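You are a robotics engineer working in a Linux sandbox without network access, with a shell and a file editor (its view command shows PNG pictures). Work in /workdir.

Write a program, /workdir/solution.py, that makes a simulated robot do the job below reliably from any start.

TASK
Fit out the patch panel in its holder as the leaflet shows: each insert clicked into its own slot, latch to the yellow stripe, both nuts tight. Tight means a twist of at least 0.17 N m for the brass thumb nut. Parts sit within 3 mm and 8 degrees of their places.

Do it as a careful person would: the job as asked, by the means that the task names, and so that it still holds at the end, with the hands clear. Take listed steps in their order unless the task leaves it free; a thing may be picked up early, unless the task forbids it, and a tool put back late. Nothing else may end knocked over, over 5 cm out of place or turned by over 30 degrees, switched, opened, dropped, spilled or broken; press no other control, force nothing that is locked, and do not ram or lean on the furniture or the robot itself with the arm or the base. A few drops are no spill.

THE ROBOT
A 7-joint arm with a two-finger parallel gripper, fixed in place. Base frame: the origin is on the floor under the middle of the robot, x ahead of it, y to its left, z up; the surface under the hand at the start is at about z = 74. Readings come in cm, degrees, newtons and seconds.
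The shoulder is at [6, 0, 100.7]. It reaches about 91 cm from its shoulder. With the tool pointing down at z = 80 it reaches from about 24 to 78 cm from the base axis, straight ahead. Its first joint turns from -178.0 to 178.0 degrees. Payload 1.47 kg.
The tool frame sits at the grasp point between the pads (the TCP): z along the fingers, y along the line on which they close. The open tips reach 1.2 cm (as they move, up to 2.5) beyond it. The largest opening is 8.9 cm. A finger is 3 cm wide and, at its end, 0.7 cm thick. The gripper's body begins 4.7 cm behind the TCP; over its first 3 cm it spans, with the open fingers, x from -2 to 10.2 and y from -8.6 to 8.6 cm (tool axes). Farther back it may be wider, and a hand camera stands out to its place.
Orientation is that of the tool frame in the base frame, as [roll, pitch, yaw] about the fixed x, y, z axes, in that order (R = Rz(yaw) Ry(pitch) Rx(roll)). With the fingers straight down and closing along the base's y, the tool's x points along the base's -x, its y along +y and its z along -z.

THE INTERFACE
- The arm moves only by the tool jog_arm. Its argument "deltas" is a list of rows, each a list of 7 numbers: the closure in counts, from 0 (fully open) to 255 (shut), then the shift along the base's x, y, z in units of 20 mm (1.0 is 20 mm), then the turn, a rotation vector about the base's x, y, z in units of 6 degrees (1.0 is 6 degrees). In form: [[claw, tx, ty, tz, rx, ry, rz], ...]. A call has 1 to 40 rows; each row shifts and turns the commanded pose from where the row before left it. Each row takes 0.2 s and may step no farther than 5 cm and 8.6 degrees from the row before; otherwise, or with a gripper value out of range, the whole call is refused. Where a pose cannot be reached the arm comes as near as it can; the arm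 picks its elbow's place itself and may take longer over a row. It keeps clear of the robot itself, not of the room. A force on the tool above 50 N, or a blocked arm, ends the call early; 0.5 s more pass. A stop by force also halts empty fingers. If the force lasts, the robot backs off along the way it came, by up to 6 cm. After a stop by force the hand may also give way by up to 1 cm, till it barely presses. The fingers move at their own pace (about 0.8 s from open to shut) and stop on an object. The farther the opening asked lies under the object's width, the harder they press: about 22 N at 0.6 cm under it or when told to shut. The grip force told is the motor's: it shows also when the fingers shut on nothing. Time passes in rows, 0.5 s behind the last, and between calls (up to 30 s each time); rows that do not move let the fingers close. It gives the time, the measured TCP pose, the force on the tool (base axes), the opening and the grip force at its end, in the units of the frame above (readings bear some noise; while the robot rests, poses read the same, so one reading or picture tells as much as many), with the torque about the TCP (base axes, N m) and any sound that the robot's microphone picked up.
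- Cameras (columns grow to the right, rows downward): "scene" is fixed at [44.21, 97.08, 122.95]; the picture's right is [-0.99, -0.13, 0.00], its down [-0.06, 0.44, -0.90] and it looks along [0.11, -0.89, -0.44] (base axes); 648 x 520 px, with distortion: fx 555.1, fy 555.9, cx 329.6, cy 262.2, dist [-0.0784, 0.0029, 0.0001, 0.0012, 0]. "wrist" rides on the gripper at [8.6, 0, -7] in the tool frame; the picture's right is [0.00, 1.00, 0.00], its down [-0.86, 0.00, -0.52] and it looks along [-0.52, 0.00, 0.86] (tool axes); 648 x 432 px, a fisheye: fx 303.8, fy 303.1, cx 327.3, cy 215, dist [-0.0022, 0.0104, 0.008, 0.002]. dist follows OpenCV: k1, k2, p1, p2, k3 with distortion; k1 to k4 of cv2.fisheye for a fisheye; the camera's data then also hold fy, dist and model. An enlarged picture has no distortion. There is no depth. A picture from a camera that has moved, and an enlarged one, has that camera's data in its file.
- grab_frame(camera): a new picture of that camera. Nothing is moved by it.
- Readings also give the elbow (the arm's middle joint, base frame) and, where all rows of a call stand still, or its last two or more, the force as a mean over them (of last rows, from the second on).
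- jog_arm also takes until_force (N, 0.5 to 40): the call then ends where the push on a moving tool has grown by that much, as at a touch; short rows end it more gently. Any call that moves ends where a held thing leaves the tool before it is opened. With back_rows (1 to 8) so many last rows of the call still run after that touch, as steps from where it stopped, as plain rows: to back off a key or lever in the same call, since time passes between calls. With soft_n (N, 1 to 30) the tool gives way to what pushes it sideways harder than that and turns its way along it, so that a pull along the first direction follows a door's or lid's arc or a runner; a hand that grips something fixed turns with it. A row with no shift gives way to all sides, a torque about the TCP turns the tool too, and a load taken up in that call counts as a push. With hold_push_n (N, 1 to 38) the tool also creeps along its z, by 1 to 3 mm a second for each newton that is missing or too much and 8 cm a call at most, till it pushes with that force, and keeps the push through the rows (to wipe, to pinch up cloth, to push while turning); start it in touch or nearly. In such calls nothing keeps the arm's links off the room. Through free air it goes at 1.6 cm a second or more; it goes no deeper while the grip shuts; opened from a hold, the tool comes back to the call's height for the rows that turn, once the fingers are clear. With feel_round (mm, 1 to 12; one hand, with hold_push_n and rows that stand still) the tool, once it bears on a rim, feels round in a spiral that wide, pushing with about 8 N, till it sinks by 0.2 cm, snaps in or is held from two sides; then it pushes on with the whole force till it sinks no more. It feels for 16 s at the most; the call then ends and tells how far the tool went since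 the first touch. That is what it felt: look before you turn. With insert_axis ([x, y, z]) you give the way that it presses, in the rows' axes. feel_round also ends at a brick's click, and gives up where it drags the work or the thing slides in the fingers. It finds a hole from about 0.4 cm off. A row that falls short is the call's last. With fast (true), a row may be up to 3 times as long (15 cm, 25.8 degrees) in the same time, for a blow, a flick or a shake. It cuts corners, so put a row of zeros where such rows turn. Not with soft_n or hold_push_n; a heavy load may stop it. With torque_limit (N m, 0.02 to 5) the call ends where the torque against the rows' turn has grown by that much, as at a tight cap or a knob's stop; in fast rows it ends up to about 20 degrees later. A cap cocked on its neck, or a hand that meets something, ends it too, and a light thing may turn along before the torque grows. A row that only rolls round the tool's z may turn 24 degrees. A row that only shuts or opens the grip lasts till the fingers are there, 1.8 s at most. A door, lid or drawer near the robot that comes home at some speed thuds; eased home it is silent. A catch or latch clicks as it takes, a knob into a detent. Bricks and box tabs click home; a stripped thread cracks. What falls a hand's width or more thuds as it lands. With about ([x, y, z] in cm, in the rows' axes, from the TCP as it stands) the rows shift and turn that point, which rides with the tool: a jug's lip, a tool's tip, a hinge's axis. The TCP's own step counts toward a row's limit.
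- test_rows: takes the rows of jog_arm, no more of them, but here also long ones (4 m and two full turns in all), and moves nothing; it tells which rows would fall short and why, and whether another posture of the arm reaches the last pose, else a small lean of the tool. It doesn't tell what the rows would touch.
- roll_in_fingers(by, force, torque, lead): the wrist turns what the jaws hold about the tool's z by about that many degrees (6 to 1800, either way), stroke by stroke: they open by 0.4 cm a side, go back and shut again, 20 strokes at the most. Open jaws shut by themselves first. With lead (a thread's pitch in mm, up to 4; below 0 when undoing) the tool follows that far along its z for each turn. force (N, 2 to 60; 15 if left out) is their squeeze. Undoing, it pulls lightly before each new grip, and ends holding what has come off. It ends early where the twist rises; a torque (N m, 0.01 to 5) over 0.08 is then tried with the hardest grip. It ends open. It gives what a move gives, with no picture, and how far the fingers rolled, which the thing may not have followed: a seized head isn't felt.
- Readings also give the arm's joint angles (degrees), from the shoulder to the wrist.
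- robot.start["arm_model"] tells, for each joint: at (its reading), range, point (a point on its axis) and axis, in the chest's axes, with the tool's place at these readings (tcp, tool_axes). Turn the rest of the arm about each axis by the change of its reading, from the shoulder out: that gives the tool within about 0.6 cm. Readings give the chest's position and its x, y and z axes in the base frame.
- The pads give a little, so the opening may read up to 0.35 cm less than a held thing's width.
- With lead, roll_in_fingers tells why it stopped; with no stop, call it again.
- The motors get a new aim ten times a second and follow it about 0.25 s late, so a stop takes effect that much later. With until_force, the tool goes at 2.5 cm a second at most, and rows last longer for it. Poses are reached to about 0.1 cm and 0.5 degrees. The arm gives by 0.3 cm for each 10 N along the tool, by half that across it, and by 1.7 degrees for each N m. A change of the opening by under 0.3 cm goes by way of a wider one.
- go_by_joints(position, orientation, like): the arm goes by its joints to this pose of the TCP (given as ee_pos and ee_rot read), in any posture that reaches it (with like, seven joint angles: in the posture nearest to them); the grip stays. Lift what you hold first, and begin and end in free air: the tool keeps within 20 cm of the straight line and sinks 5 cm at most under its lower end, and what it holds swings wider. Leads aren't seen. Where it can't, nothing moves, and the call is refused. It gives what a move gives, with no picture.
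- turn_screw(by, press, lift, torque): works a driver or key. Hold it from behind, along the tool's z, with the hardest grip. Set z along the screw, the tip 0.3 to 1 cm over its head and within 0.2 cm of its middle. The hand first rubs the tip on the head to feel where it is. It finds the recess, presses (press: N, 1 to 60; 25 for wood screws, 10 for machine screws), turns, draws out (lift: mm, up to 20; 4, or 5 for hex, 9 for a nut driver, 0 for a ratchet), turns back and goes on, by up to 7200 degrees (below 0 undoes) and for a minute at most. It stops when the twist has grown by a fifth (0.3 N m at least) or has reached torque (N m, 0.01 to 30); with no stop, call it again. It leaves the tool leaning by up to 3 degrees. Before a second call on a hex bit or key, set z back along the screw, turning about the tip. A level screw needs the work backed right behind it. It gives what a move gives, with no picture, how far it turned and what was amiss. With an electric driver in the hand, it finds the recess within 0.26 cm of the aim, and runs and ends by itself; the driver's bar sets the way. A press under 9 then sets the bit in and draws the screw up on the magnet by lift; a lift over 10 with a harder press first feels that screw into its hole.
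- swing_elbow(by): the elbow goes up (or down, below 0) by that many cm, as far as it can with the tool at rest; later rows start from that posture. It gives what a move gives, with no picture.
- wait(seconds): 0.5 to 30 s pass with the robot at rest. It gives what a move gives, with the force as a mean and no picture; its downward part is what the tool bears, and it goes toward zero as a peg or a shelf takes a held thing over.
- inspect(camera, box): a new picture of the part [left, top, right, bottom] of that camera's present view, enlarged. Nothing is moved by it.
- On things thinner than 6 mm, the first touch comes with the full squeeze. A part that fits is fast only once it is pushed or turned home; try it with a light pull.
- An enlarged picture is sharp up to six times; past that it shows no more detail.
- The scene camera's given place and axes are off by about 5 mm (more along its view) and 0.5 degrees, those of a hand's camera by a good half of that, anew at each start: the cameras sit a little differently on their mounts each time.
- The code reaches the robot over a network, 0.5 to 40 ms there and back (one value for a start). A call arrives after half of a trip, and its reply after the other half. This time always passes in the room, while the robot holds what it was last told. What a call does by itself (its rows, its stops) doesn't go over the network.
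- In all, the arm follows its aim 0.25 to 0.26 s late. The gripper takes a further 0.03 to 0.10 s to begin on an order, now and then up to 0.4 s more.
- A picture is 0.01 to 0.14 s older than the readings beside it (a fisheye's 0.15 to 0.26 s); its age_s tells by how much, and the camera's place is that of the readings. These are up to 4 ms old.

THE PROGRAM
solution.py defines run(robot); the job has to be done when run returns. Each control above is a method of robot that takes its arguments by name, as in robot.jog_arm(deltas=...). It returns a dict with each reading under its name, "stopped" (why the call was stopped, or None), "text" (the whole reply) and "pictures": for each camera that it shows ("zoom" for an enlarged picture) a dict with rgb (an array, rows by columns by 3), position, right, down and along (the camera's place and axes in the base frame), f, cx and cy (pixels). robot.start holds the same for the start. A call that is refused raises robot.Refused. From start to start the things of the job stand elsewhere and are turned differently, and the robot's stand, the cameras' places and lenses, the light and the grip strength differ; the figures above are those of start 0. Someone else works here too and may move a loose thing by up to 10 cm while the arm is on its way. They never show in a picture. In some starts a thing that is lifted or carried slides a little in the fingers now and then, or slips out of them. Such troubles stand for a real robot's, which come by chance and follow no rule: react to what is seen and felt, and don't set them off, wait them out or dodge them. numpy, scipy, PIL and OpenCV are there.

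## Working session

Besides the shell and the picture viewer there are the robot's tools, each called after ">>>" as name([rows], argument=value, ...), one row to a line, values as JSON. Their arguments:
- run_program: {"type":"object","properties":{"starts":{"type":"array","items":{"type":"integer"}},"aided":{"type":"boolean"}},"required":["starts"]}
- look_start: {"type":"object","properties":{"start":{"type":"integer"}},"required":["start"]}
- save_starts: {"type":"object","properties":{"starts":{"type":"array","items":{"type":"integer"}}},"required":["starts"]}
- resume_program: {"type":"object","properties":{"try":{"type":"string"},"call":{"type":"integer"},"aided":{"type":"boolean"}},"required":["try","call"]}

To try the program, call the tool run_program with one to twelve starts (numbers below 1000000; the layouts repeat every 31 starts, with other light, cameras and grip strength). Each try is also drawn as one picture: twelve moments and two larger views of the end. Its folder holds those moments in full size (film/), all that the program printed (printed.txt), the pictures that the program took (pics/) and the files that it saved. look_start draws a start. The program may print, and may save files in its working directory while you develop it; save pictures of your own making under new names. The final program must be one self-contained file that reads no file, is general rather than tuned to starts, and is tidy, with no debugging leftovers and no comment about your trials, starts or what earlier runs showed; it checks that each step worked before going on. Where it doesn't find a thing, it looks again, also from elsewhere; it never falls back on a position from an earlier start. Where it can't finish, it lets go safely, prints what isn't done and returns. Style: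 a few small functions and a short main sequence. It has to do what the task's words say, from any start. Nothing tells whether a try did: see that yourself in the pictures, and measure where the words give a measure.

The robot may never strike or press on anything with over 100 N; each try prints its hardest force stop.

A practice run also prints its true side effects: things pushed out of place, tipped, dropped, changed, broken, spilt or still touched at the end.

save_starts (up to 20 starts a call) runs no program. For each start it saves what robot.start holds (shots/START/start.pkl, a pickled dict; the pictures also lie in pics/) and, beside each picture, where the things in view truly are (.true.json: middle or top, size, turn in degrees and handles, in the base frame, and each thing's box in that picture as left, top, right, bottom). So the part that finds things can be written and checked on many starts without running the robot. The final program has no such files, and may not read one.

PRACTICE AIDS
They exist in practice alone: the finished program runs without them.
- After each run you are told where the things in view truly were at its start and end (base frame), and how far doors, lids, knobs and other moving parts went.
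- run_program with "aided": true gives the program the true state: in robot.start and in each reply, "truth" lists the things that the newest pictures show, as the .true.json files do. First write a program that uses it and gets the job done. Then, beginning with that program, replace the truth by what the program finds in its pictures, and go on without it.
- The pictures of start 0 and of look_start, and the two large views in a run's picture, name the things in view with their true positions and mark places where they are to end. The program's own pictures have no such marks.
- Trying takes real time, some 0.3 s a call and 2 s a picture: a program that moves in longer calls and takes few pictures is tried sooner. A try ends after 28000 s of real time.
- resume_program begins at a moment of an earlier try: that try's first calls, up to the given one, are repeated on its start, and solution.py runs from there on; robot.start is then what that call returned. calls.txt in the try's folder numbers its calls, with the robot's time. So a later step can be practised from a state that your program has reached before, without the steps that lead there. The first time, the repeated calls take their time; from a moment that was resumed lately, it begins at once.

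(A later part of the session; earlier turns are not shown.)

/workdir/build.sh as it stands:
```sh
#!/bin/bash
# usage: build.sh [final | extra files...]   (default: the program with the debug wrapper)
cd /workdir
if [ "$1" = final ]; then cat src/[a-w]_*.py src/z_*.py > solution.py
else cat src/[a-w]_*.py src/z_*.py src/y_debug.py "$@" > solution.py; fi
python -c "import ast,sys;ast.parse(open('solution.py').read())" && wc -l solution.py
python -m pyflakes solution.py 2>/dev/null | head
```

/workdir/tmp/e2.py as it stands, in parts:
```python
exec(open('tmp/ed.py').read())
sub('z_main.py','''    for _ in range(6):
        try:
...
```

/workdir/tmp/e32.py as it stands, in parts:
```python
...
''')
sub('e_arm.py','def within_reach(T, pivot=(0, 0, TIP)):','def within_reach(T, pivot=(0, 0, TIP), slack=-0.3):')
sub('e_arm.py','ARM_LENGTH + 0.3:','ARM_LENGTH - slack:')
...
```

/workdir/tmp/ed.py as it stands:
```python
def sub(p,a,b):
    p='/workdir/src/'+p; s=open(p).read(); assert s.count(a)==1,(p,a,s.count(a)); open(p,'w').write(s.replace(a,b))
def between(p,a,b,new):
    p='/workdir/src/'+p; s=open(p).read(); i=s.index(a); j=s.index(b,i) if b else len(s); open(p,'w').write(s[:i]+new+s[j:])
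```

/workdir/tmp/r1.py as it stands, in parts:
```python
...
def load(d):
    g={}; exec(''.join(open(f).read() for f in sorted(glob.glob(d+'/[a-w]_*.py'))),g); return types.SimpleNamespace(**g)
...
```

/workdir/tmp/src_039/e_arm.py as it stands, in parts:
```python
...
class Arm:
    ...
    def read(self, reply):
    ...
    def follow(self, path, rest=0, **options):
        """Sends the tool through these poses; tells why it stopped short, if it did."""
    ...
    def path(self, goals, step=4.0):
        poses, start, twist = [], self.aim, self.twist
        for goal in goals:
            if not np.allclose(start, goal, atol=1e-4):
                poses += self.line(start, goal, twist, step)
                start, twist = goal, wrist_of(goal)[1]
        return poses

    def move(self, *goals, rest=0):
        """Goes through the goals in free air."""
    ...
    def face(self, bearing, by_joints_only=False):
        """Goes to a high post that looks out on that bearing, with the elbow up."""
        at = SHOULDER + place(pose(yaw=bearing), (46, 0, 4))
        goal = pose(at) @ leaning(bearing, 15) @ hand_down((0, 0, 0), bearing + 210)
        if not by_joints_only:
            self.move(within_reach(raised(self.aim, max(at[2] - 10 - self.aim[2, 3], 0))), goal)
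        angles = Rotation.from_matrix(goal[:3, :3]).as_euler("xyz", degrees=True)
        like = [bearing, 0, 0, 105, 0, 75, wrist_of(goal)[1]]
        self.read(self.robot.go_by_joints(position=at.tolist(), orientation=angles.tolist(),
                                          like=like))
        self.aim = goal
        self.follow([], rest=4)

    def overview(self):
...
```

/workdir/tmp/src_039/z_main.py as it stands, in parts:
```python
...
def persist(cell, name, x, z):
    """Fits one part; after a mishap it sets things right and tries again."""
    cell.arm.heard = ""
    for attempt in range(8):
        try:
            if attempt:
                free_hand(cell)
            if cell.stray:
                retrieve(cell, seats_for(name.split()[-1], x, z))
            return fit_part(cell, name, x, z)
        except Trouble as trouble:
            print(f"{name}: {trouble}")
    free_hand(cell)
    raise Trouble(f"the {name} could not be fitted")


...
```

```bash
cd /workdir && cat > tmp/e1.py <<'EOF'
import sys; sys.path.insert(0,'tmp')
from ed import *
sub('z_main.py','''    """Fits one part; after a mishap it sets things right and tries again."""''','''    """Fits one part; after a mishap or an unreadable picture it puts things right and retries."""''')
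sub('z_main.py','''        except Trouble as trouble:
            print(f"{name}''','''        except (Trouble, cv2.error, ValueError) as trouble:
            print(f"{name}''')
sub('e_arm.py','''        self.read(self.robot.go_by_joints(position=at.tolist(), orientation=angles.tolist(),
                                          like=like))
        self.aim = goal
        self.follow([], rest=4)
''','''        with suppress(self.robot.Refused):
            self.read(self.robot.go_by_joints(position=at.tolist(), orientation=angles.tolist(),
                                              like=like))
            self.aim = goal
        self.move(goal, rest=4)
''')
EOF
python tmp/e1.py; ./build.sh final; awk 'length>100' solution.py; python - <<'EOF'
import json,glob,numpy as np,cv2
ims=[]
for f in sorted(glob.glob('runs/041_start2016/pics/*_zoom.json')):
    d=json.load(open(f)); q=np.array([64.5,5,75.2])-d['position']; z=q@d['along']
    x,y=d['f']*(q@d['right'])/z+d['cx'],d['f']*(q@d['down'])/z+d['cy']; r=int(7*d['f']/z)
    if 30<x<620 and 30<y<620 and z>0:
        a=cv2.copyMakeBorder(cv2.imread(f[:-4]+'png'),r,r,r,r,0); a=cv2.resize(a[int(y):int(y)+2*r,int(x):int(x)+2*r],(250,250))
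        cv2.putText(a,f.split('/')[-1][:3],(5,18),0,.6,(255,0,255),2); ims.append(a)
ims=ims[3:27]; ims+=[ims[0]*0]*(-len(ims)%6)
cv2.imwrite('tmp/s.png',np.vstack([np.hstack(ims[i:i+6]) for i in range(0,len(ims),6)]))
EOF
```

```text
1707 solution.py
```

View /workdir/tmp/s.png

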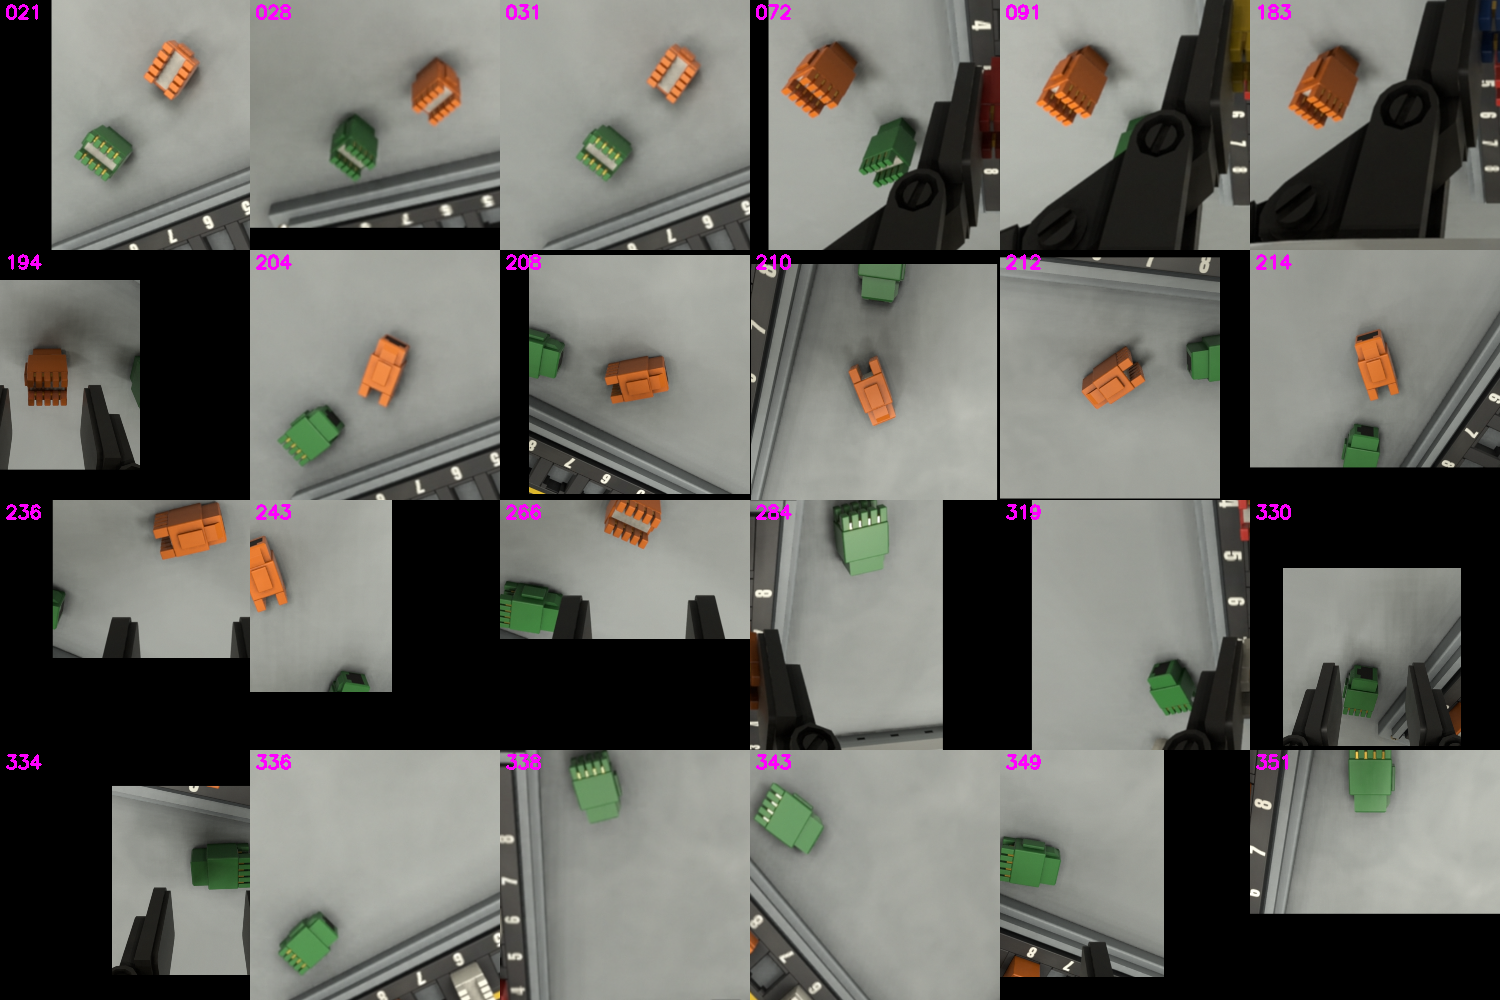

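```bash
cd /workdir; cp solution.py tmp/final_042.py; rm -rf tmp/src_042; cp -r src tmp/src_042
```

```text
(no output)
```

>>> run_program(starts=[2020,2023,2024,2025,2026,2027,2028,2029,2030])

```text
start 2020: the program ran to its end; ended at 720 s after 432 calls; force stops 0; side effects: none; picture: runs/042_start2020/film.png
truly, at the start (base frame, cm): cable bar middle [57.2, 14.0, 74.5], turned -90.0 degrees; long spacer middle [51.9, 24.6, 75.8], turned 96.0 degrees; long spacer middle [61.6, 11.1, 75.8], turned -104.0 degrees; blue keystone jack middle [69.1, -6.3, 75.6], turned -16.0 degrees; yellow keystone jack middle [75.4, 22.7, 75.6], turned 4.0 degrees; blank insert middle [60.7, 31.6, 75.2], turned 18.0 degrees; red keystone jack middle [60.6, -1.0, 75.6], turned 13.0 degrees; green keystone jack middle [75.0, -5.5, 75.6], turned -58.0 degrees; white keystone jack middle [72.5, -0.8, 75.6], turned -72.0 degrees; blank insert middle [55.7, 33.1, 75.2], turned 111.0 degrees; orange keystone jack middle [44.7, 12.9, 75.6], turned 143.0 degrees; brass thumb nut middle [65.3, 38.2, 74.7], turned 63.0 degrees; brass thumb nut middle [64.6, -5.9, 74.7], turned 113.0 degrees; orange patch lead middle [59.5, -27.3, 74.3]; first orange patch plug middle [69.1, -22.7, 74.5], turned -90.0 degrees; first orange patch plug latch middle [70.5, -22.7, 75.0], turned to -0.0 degrees (shut 0.0, open 8.0)
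truly, at the end (base frame, cm): cable bar middle [67.5, 16.0, 80.3], turned -90.0 degrees; long spacer middle [67.5, 4.8, 78.0], turned 93.0 degrees; long spacer middle [67.5, 27.3, 78.0], turned -104.0 degrees; blue keystone jack middle [67.6, 24.8, 77.0], turned -90.0 degrees; yellow keystone jack middle [67.6, 22.3, 77.0], turned -90.0 degrees; blank insert middle [67.6, 19.8, 76.6], turned -90.0 degrees; red keystone jack middle [67.6, 17.3, 77.0], turned -90.0 degrees; green keystone jack middle [67.6, 14.8, 77.0], turned -90.0 degrees; white keystone jack middle [67.6, 12.3, 77.0], turned -90.0 degrees; blank insert middle [67.6, 9.8, 76.6], turned -90.0 degrees; orange keystone jack middle [67.6, 7.3, 77.0], turned -90.0 degrees; brass thumb nut middle [67.5, 4.8, 81.5], turned -7.0 degrees; brass thumb nut middle [67.5, 27.4, 81.5], turned 124.0 degrees; patch panel middle [67.5, 16.1, 78.6], turned -90.0 degrees; patch panel leaflet middle [88.8, 16.0, 87.3], turned -90.0 degrees; first orange patch plug latch middle [70.5, -22.7, 75.0], turned to -0.0 degrees (shut 0.0, open 8.0)
truly, parts that move: first orange patch plug latch turns from 0 (shut) to 8 (open) degrees: -0 at the start, -0 to -0 on the way, -0 at the end
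green jack: the fingers are empty

start 2023: the program ran to its end; ended at 688 s after 438 calls; force stops 0; side effects: none; picture: runs/042_start2023/film.png
truly, at the start (base frame, cm): cable bar middle [48.8, -9.4, 74.5], turned 173.0 degrees; long spacer middle [69.3, 20.3, 75.8], turned 151.0 degrees; long spacer middle [50.6, -20.7, 75.8], turned 143.0 degrees; blue keystone jack middle [77.8, 7.1, 75.6], turned -34.0 degrees; yellow keystone jack middle [52.5, -0.2, 75.6], turned 20.0 degrees; blank insert middle [51.1, -27.0, 75.2], turned 103.0 degrees; red keystone jack middle [50.3, 6.1, 75.6], turned -109.0 degrees; green keystone jack middle [77.2, -6.6, 75.6], turned -6.0 degrees; white keystone jack middle [66.3, -14.9, 75.6], turned -67.0 degrees; blank insert middle [54.1, 12.0, 75.2], turned -83.0 degrees; orange keystone jack middle [75.1, 17.4, 75.6], turned -76.0 degrees; brass thumb nut middle [55.6, 17.8, 74.7], turned -3.0 degrees; brass thumb nut middle [68.3, -28.9, 74.7], turned -53.0 degrees; red t-shirt middle [52.0, 53.0, 77.3]
truly, at the end (base frame, cm): cable bar middle [67.6, 1.0, 80.3], turned 90.0 degrees; long spacer middle [67.6, 12.3, 78.0], turned 132.0 degrees; long spacer middle [67.5, -10.3, 78.0], turned -172.0 degrees; blue keystone jack middle [67.6, 9.7, 77.0], turned -90.0 degrees; yellow keystone jack middle [67.6, 7.2, 77.0], turned -90.0 degrees; blank insert middle [67.6, -5.3, 76.6], turned -90.0 degrees; red keystone jack middle [67.6, 2.2, 77.0], turned -90.0 degrees; green keystone jack middle [67.6, -0.3, 77.0], turned -90.0 degrees; white keystone jack middle [67.6, -2.8, 77.0], turned -90.0 degrees; blank insert middle [67.6, 4.7, 76.6], turned -90.0 degrees; orange keystone jack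 middle [67.6, -7.8, 77.0], turned -90.0 degrees; brass thumb nut middle [67.5, 12.3, 81.5], turned 141.0 degrees; brass thumb nut middle [67.5, -10.3, 81.5], turned -63.0 degrees; patch panel middle [67.5, 1.0, 78.6], turned -90.0 degrees; patch panel leaflet middle [93.0, 1.8, 87.3], turned -90.0 degrees; first orange patch plug latch middle [70.5, -37.7, 75.0], turned to -0.0 degrees (shut 0.0, open 8.0)
truly, parts that move: first orange patch plug latch turns from 0 (shut) to 8 (open) degrees: -0 at the start, -0 to -0 on the way, -0 at the end

start 2024: the program ran to its end; ended at 755 s after 462 calls; force stops 0; side effects: none; picture: runs/042_start2024/film.png
truly, at the start (base frame, cm): cable bar middle [53.3, 22.4, 74.5], turned 112.0 degrees; long spacer middle [51.2, 5.4, 75.8], turned -49.0 degrees; long spacer middle [42.2, 1.2, 75.8], turned 44.0 degrees; blue keystone jack middle [64.5, -2.9, 75.6], turned 24.0 degrees; yellow keystone jack middle [43.0, 7.6, 75.6], turned 155.0 degrees; blank insert middle [69.6, 19.6, 75.2], turned 127.0 degrees; red keystone jack middle [56.3, 38.7, 75.6], turned 110.0 degrees; green keystone jack middle [57.0, 3.5, 75.6], turned 142.0 degrees; white keystone jack middle [67.5, 28.4, 75.6], turned 69.0 degrees; blank insert middle [43.2, 39.5, 75.2], turned -142.0 degrees; orange keystone jack middle [69.2, 44.5, 75.6], turned -4.0 degrees; brass thumb nut middle [76.7, 39.5, 74.7], turned -72.0 degrees; brass thumb nut middle [72.0, 12.3, 74.7], turned -77.0 degrees; patch panel middle [62.5, 16.0, 78.6], turned -90.0 degrees; red t-shirt middle [47.0, 68.0, 77.3]; grey washing basket middle [48.0, 67.4, 76.0], turned -90.0 degrees
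truly, at the end (base frame, cm): cable bar middle [62.4, 15.9, 80.3], turned 90.0 degrees; long spacer middle [62.4, 4.6, 78.0], turned -46.0 degrees; long spacer middle [62.4, 27.2, 78.0], turned 52.0 degrees; blue keystone jack middle [62.5, 24.7, 77.0], turned -90.0 degrees; yellow keystone jack middle [62.5, 22.2, 77.0], turned -90.0 degrees; blank insert middle [62.5, 19.7, 76.6], turned -91.0 degrees; red keystone jack middle [62.5, 17.2, 77.0], turned -90.0 degrees; green keystone jack middle [62.5, 14.7, 77.0], turned -90.0 degrees; white keystone jack middle [62.5, 12.2, 77.0], turned -90.0 degrees; blank insert middle [62.5, 9.7, 76.6], turned -90.0 degrees; orange keystone jack middle [62.5, 7.2, 77.0], turned -90.0 degrees; brass thumb nut middle [62.5, 4.6, 81.5], turned -50.0 degrees; brass thumb nut middle [62.5, 27.2, 81.5], turned -108.0 degrees; patch panel middle [62.5, 15.9, 78.6], turned -90.0 degrees; patch panel leaflet middle [86.6, 9.6, 87.3], turned -85.0 degrees; first orange patch plug latch middle [65.5, -22.7, 75.0], turned to -0.0 degrees (shut 0.0, open 8.0)
truly, parts that move: first orange patch plug latch turns from 0 (shut) to 8 (open) degrees: -0 at the start, -0 to -0 on the way, -0 at the end

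start 2025: the program ran to its end; ended at 684 s after 412 calls; force stops 0; side effects: none; picture: runs/042_start2025/film.png
truly, at the start (base frame, cm): cable bar middle [53.7, 8.3, 74.5], turned -86.0 degrees; long spacer middle [40.1, 14.9, 75.8], turned 1.0 degrees; long spacer middle [58.0, 0.6, 75.8], turned -17.0 degrees; blue keystone jack middle [66.8, -21.9, 75.6], turned -58.0 degrees; yellow keystone jack middle [69.7, 22.2, 75.6], turned 14.0 degrees; blank insert middle [71.3, -23.0, 75.2], turned 118.0 degrees; red keystone jack middle [37.0, 10.7, 75.6], turned 14.0 degrees; green keystone jack middle [44.9, 1.0, 75.6], turned -36.0 degrees; white keystone jack middle [60.2, -6.5, 75.6], turned 102.0 degrees; blank insert middle [49.3, 17.3, 75.2], turned 107.0 degrees; orange keystone jack middle [57.5, 34.9, 75.6], turned 136.0 degrees; brass thumb nut middle [44.4, 6.3, 74.7], turned 38.0 degrees; brass thumb nut middle [63.0, -15.7, 74.7], turned 59.0 degrees; orange patch lead middle [54.5, -32.3, 74.3]; first orange patch plug middle [64.1, -27.7, 74.5], turned -90.0 degrees; second orange patch plug middle [64.1, -36.9, 74.5], turned -90.0 degrees
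truly, at the end (base frame, cm): cable bar middle [62.5, 11.0, 80.3], turned -90.0 degrees; long spacer middle [62.6, 22.3, 78.0], turned -21.0 degrees; long spacer middle [62.5, -0.3, 78.0], turned 74.0 degrees; blue keystone jack middle [62.6, 19.7, 77.0], turned -90.0 degrees; yellow keystone jack middle [62.6, 17.2, 77.0], turned -90.0 degrees; blank insert middle [62.6, 4.7, 76.6], turned -90.0 degrees; red keystone jack middle [62.6, 12.2, 77.0], turned -90.0 degrees; green keystone jack middle [62.6, 9.7, 77.0], turned -90.0 degrees; white keystone jack middle [62.6, 7.2, 77.0], turned -91.0 degrees; blank insert middle [62.6, 14.7, 76.6], turned -90.0 degrees; orange keystone jack middle [62.5, 2.2, 77.0], turned -90.0 degrees; brass thumb nut middle [62.4, -0.3, 81.5], turned 16.0 degrees; brass thumb nut middle [62.5, 22.3, 81.5], turned 59.0 degrees; patch panel middle [62.5, 11.0, 78.6], turned -90.0 degrees; patch panel leaflet middle [85.9, 0.6, 87.3], turned -87.0 degrees; first orange patch plug latch middle [65.5, -27.7, 75.0], turned to -0.0 degrees (shut 0.0, open 8.0)
truly, parts that move: first orange patch plug latch turns from 0 (shut) to 8 (open) degrees: -0 at the start, -0 to -0 on the way, -0 at the end

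start 2026: the program ran to its end; ended at 703 s after 433 calls; force stops 0; side effects: none; picture: runs/042_start2026/film.png
truly, at the start (base frame, cm): cable bar middle [58.4, -3.5, 74.5], turned -20.0 degrees; long spacer middle [60.6, 28.7, 75.8], turned 154.0 degrees; long spacer middle [62.4, 9.4, 75.8], turned 177.0 degrees; blue keystone jack middle [58.2, 19.9, 75.6], turned 39.0 degrees; yellow keystone jack middle [47.1, 17.5, 75.6], turned -102.0 degrees; blank insert middle [71.0, -12.7, 75.2], turned 111.0 degrees; red keystone jack middle [57.4, 41.4, 75.6], turned 101.0 degrees; green keystone jack middle [76.8, 14.6, 75.6], turned -177.0 degrees; white keystone jack middle [73.1, -1.6, 75.6], turned -29.0 degrees; blank insert middle [55.0, 47.0, 75.2], turned -168.0 degrees; orange keystone jack middle [59.3, 34.5, 75.6], turned 146.0 degrees; brass thumb nut middle [67.9, 42.5, 74.7], turned -22.0 degrees; brass thumb nut middle [72.9, 6.2, 74.7], turned -18.0 degrees
truly, at the end (base frame, cm): cable bar middle [67.5, 21.0, 80.3], turned -90.0 degrees; long spacer middle [67.6, 32.2, 78.0], turned 132.0 degrees; long spacer middle [67.5, 9.7, 78.0], turned 83.0 degrees; blue keystone jack middle [67.6, 29.7, 77.0], turned -90.0 degrees; yellow keystone jack middle [67.6, 27.2, 77.0], turned -90.0 degrees; blank insert middle [67.6, 24.7, 76.6], turned -91.0 degrees; red keystone jack middle [67.6, 22.2, 77.0], turned -91.0 degrees; green keystone jack middle [67.6, 19.7, 77.0], turned -90.0 degrees; white keystone jack middle [67.6, 17.2, 77.0], turned -90.0 degrees; blank insert middle [67.6, 14.7, 76.6], turned -90.0 degrees; orange keystone jack middle [67.5, 12.2, 77.0], turned -91.0 degrees; brass thumb nut middle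 [67.4, 9.7, 81.5], turned -122.0 degrees; brass thumb nut middle [67.5, 32.3, 81.5], turned 62.0 degrees; patch panel middle [67.5, 21.0, 78.6], turned -90.0 degrees; patch panel leaflet middle [92.6, 21.7, 87.3], turned -93.0 degrees; first orange patch plug latch middle [70.5, -17.7, 75.0], turned to -0.0 degrees (shut 0.0, open 8.0)
truly, parts that move: first orange patch plug latch turns from 0 (shut) to 8 (open) degrees: -0 at the start, -0 to -0 on the way, -0 at the end; second orange patch plug latch turns from 0 (shut) to 8 (open) degrees: -0 at the start, -0 to -0 on the way, -0 at the end

start 2027: the program ran to its end; ended at 1010 s after 585 calls; force stops 0; side effects: none; picture: runs/042_start2027/film.png
truly, at the start (base frame, cm): cable bar middle [44.6, 5.8, 74.5], turned 79.0 degrees; long spacer middle [43.3, 26.5, 75.8], turned -158.0 degrees; long spacer middle [58.7, 37.0, 75.8], turned 110.0 degrees; blue keystone jack middle [58.9, 14.4, 75.6], turned -135.0 degrees; yellow keystone jack middle [77.0, 36.0, 75.6], turned -134.0 degrees; blank insert middle [75.3, 7.8, 75.2], turned -56.0 degrees; red keystone jack middle [72.1, 43.0, 75.6], turned 125.0 degrees; green keystone jack middle [71.2, -1.0, 75.6], turned 38.0 degrees; white keystone jack middle [56.1, 25.2, 75.6], turned 174.0 degrees; blank insert middle [45.6, 36.4, 75.2], turned 141.0 degrees; orange keystone jack middle [74.1, 23.7, 75.6], turned -77.0 degrees; brass thumb nut middle [57.6, 29.9, 74.7], turned -135.0 degrees; brass thumb nut middle [52.0, 19.6, 74.7], turned 52.0 degrees; orange patch lead middle [59.5, -22.3, 74.3]; first orange patch plug middle [69.1, -17.7, 74.5], turned -90.0 degrees; second orange patch plug middle [69.1,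 -26.9, 74.5], turned -90.0 degrees
truly, at the end (base frame, cm): cable bar middle [67.5, 20.9, 80.3], turned 90.0 degrees; long spacer middle [67.4, 9.6, 78.0], turned 26.0 degrees; long spacer middle [67.5, 32.2, 78.0], turned 81.0 degrees; blue keystone jack middle [67.6, 29.7, 77.0], turned -90.0 degrees; yellow keystone jack middle [67.6, 27.2, 77.0], turned -90.0 degrees; blank insert middle [67.6, 24.7, 76.6], turned -90.0 degrees; red keystone jack middle [67.6, 22.2, 77.0], turned -90.0 degrees; green keystone jack middle [67.6, 19.7, 77.0], turned -91.0 degrees; white keystone jack middle [67.6, 17.2, 77.0], turned -90.0 degrees; blank insert middle [67.6, 14.7, 76.6], turned -91.0 degrees; orange keystone jack middle [67.6, 12.2, 77.0], turned -90.0 degrees; brass thumb nut middle [67.5, 9.7, 81.5], turned 152.0 degrees; brass thumb nut middle [67.5, 32.3, 81.5], turned 38.0 degrees; patch panel middle [67.5, 21.0, 78.6], turned -90.0 degrees; patch panel leaflet middle [90.7, 10.5, 87.3], turned -95.0 degrees; first orange patch plug latch middle [70.5, -17.7, 75.0], turned to -0.0 degrees (shut 0.0, open 8.0)
truly, parts that move: first orange patch plug latch turns from 0 (shut) to 8 (open) degrees: -0 at the start, -0 to -0 on the way, -0 at the end
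blue jack: the fingers are empty
spacer: the fingers are empty

start 2028: the program ran to its end; ended at 664 s after 414 calls; force stops 0; side effects: none; picture: runs/042_start2028/film.png
truly, at the start (base frame, cm): cable bar middle [48.2, 19.8, 74.5], turned 105.0 degrees; long spacer middle [70.0, 26.4, 75.8], turned 106.0 degrees; long spacer middle [67.7, -1.7, 75.8], turned -61.0 degrees; blue keystone jack middle [53.5, 0.8, 75.6], turned -101.0 degrees; yellow keystone jack middle [58.5, 39.4, 75.6], turned 54.0 degrees; blank insert middle [70.5, 2.5, 75.2], turned -110.0 degrees; red keystone jack middle [41.0, 0.4, 75.6], turned 31.0 degrees; green keystone jack middle [59.0, -8.8, 75.6], turned 56.0 degrees; white keystone jack middle [71.9, 18.6, 75.6], turned -57.0 degrees; blank insert middle [65.2, 39.7, 75.2], turned 63.0 degrees; orange keystone jack middle [78.6, 44.0, 75.6], turned 95.0 degrees; brass thumb nut middle [51.1, 40.3, 74.7], turned -163.0 degrees; brass thumb nut middle [56.3, -3.3, 74.7], turned -93.0 degrees; orange patch lead middle [54.5, -27.3, 74.3]; first orange patch plug middle [64.1, -22.7, 74.5], turned -90.0 degrees; first orange patch plug latch middle [65.5, -22.7, 75.0], turned to -0.0 degrees (shut 0.0, open 8.0)
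truly, at the end (base frame, cm): cable bar middle [62.4, 16.1, 80.3], turned 90.0 degrees; long spacer middle [62.5, 27.3, 78.0], turned 92.0 degrees; long spacer middle [62.5, 4.8, 78.0], turned -40.0 degrees; blue keystone jack middle [62.6, 24.8, 77.0], turned -90.0 degrees; yellow keystone jack middle [62.6, 22.3, 77.0], turned -90.0 degrees; blank insert middle [62.6, 19.8, 76.6], turned -91.0 degrees; red keystone jack middle [62.6, 17.3, 77.0], turned -90.0 degrees; green keystone jack middle [62.6, 14.8, 77.0], turned -90.0 degrees; white keystone jack middle [62.6, 12.3, 77.0], turned -90.0 degrees; blank insert middle [62.5, 9.8, 76.6], turned -90.0 degrees; orange keystone jack middle [62.5, 7.3, 77.0], turned -90.0 degrees; brass thumb nut middle [62.5, 27.3, 81.5], turned -30.0 degrees; brass thumb nut middle [62.4, 4.7, 81.5], turned -107.0 degrees; patch panel middle [62.5, 16.0, 78.6], turned -90.0 degrees; patch panel leaflet middle [85.6, 8.3, 87.3], turned -88.0 degrees; first orange patch plug latch middle [65.5, -22.7, 75.0], turned to -0.0 degrees (shut 0.0, open 8.0)
truly, parts that move: first orange patch plug latch turns from 0 (shut) to 8 (open) degrees: -0 at the start, -0 to -0 on the way, -0 at the end

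start 2029: the program ran to its end; ended at 687 s after 416 calls; force stops 0; side effects: none; picture: runs/042_start2029/film.png
truly, at the start (base frame, cm): cable bar middle [42.4, 28.5, 74.5], turned -72.0 degrees; long spacer middle [67.3, 36.2, 75.8], turned -49.0 degrees; long spacer middle [54.5, 12.0, 75.8], turned 39.0 degrees; blue keystone jack middle [49.8, 23.2, 75.6], turned 158.0 degrees; yellow keystone jack middle [56.4, 47.6, 75.6], turned -33.0 degrees; blank insert middle [61.7, -0.7, 75.2], turned 119.0 degrees; red keystone jack middle [54.3, 20.1, 75.6], turned 76.0 degrees; green keystone jack middle [56.2, 6.6, 75.6], turned -30.0 degrees; white keystone jack middle [68.7, 7.4, 75.6], turned -99.0 degrees; blank insert middle [52.8, 35.2, 75.2], turned 4.0 degrees; orange keystone jack middle [54.0, 27.5, 75.6], turned 130.0 degrees; brass thumb nut middle [66.7, 44.0, 74.7], turned -18.0 degrees; brass thumb nut middle [65.7, -7.3, 74.7], turned 141.0 degrees; orange patch lead middle [54.5, -17.3, 74.3]; first orange patch plug middle [64.1, -12.7, 74.5], turned -90.0 degrees; first orange patch plug latch middle [65.5, -12.7, 75.0], turned to -0.0 degrees (shut 0.0, open 8.0)
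truly, at the end (base frame, cm): cable bar middle [62.5, 26.0, 80.3], turned -90.0 degrees; long spacer middle [62.5, 14.7, 78.0], turned -139.0 degrees; long spacer middle [62.5, 37.3, 78.0], turned 44.0 degrees; blue keystone jack middle [62.6, 34.8, 77.0], turned -90.0 degrees; yellow keystone jack middle [62.6, 32.3, 77.0], turned -90.0 degrees; blank insert middle [62.6, 19.8, 76.6], turned -91.0 degrees; red keystone jack middle [62.6, 27.3, 77.0], turned -91.0 degrees; green keystone jack middle [62.6, 24.8, 77.0], turned -91.0 degrees; white keystone jack middle [62.6, 22.3, 77.0], turned -90.0 degrees; blank insert middle [62.6, 29.8, 76.6], turned -90.0 degrees; orange keystone jack middle [62.6, 17.3, 77.0], turned -90.0 degrees; brass thumb nut middle [62.5, 14.7, 81.5], turned -16.0 degrees; brass thumb nut middle [62.5, 37.3, 81.5], turned -33.0 degrees; patch panel middle [62.5, 26.0, 78.6], turned -90.0 degrees; patch panel leaflet middle [85.2, 23.1, 87.3], turned -100.0 degrees; first orange patch plug latch middle [65.5, -12.7, 75.0], turned to -0.0 degrees (shut 0.0, open 8.0)
truly, parts that move: first orange patch plug latch turns from 0 (shut) to 8 (open) degrees: -0 at the start, -0 to -0 on the way, -0 at the end; second orange patch plug latch turns from 0 (shut) to 8 (open) degrees: -0 at the start, -0 to -0 on the way, -0 at the end

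start 2030: the program ran to its end; ended at 861 s after 514 calls; force stops 0; side effects: none; picture: runs/042_start2030/film.png
truly, at the start (base frame, cm): cable bar middle [53.5, 17.3, 74.5], turned -90.0 degrees; long spacer middle [63.3, 33.5, 75.8], turned -108.0 degrees; long spacer middle [74.0, -13.0, 75.8], turned 57.0 degrees; blue keystone jack middle [45.0, 18.5, 75.6], turned 81.0 degrees; yellow keystone jack middle [48.8, 11.1, 75.6], turned -79.0 degrees; blank insert middle [68.5, -0.2, 75.2], turned -127.0 degrees; red keystone jack middle [55.7, -2.6, 75.6], turned -179.0 degrees; green keystone jack middle [36.6, -3.7, 75.6], turned 135.0 degrees; white keystone jack middle [41.3, 8.7, 75.6], turned -18.0 degrees; blank insert middle [60.4, 44.9, 75.2], turned 55.0 degrees; orange keystone jack middle [57.4, 16.2, 75.6], turned 60.0 degrees; brass thumb nut middle [71.9, 34.7, 74.7], turned -29.0 degrees; brass thumb nut middle [50.8, -16.2, 74.7], turned 140.0 degrees; orange patch lead middle [54.5, -27.3, 74.3]; first orange patch plug middle [64.1, -22.7, 74.5], turned -90.0 degrees; first orange patch plug latch middle [65.5, -22.7, 75.0], turned to -0.0 degrees (shut 0.0, open 8.0)
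truly, at the end (base frame, cm): cable bar middle [62.4, 16.0, 80.3], turned -90.0 degrees; long spacer middle [62.5, 27.3, 78.0], turned -129.0 degrees; long spacer middle [62.5, 4.7, 78.0], turned 90.0 degrees; blue keystone jack middle [62.6, 24.7, 77.0], turned -90.0 degrees; yellow keystone jack middle [62.6, 22.2, 77.0], turned -90.0 degrees; blank insert middle [62.6, 19.7, 76.6], turned -90.0 degrees; red keystone jack middle [62.6, 17.2, 77.0], turned -90.0 degrees; green keystone jack middle [62.6, 14.7, 77.0], turned -90.0 degrees; white keystone jack middle [62.6, 12.2, 77.0], turned -91.0 degrees; blank insert middle [62.6, 9.7, 76.6], turned -90.0 degrees; orange keystone jack middle [62.5, 7.2, 77.0], turned -90.0 degrees; brass thumb nut middle [62.4, 4.7, 81.5], turned -102.0 degrees; brass thumb nut middle [62.5, 27.3, 81.5], turned -16.0 degrees; patch panel middle [62.5, 16.0, 78.6], turned -90.0 degrees; patch panel leaflet middle [88.3, 15.6, 87.3], turned -98.0 degrees; first orange patch plug latch middle [65.5, -22.7, 75.0], turned to -0.0 degrees (shut 0.0, open 8.0)
truly, parts that move: first orange patch plug latch turns from 0 (shut) to 8 (open) degrees: -0 at the start, -0 to -0 on the way, -0 at the end
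blue jack: the fingers are empty
green jack: the fingers are empty
```

```bash
cd /workdir; cmp solution.py tmp/final_042.py && echo same
```

```text
same
```

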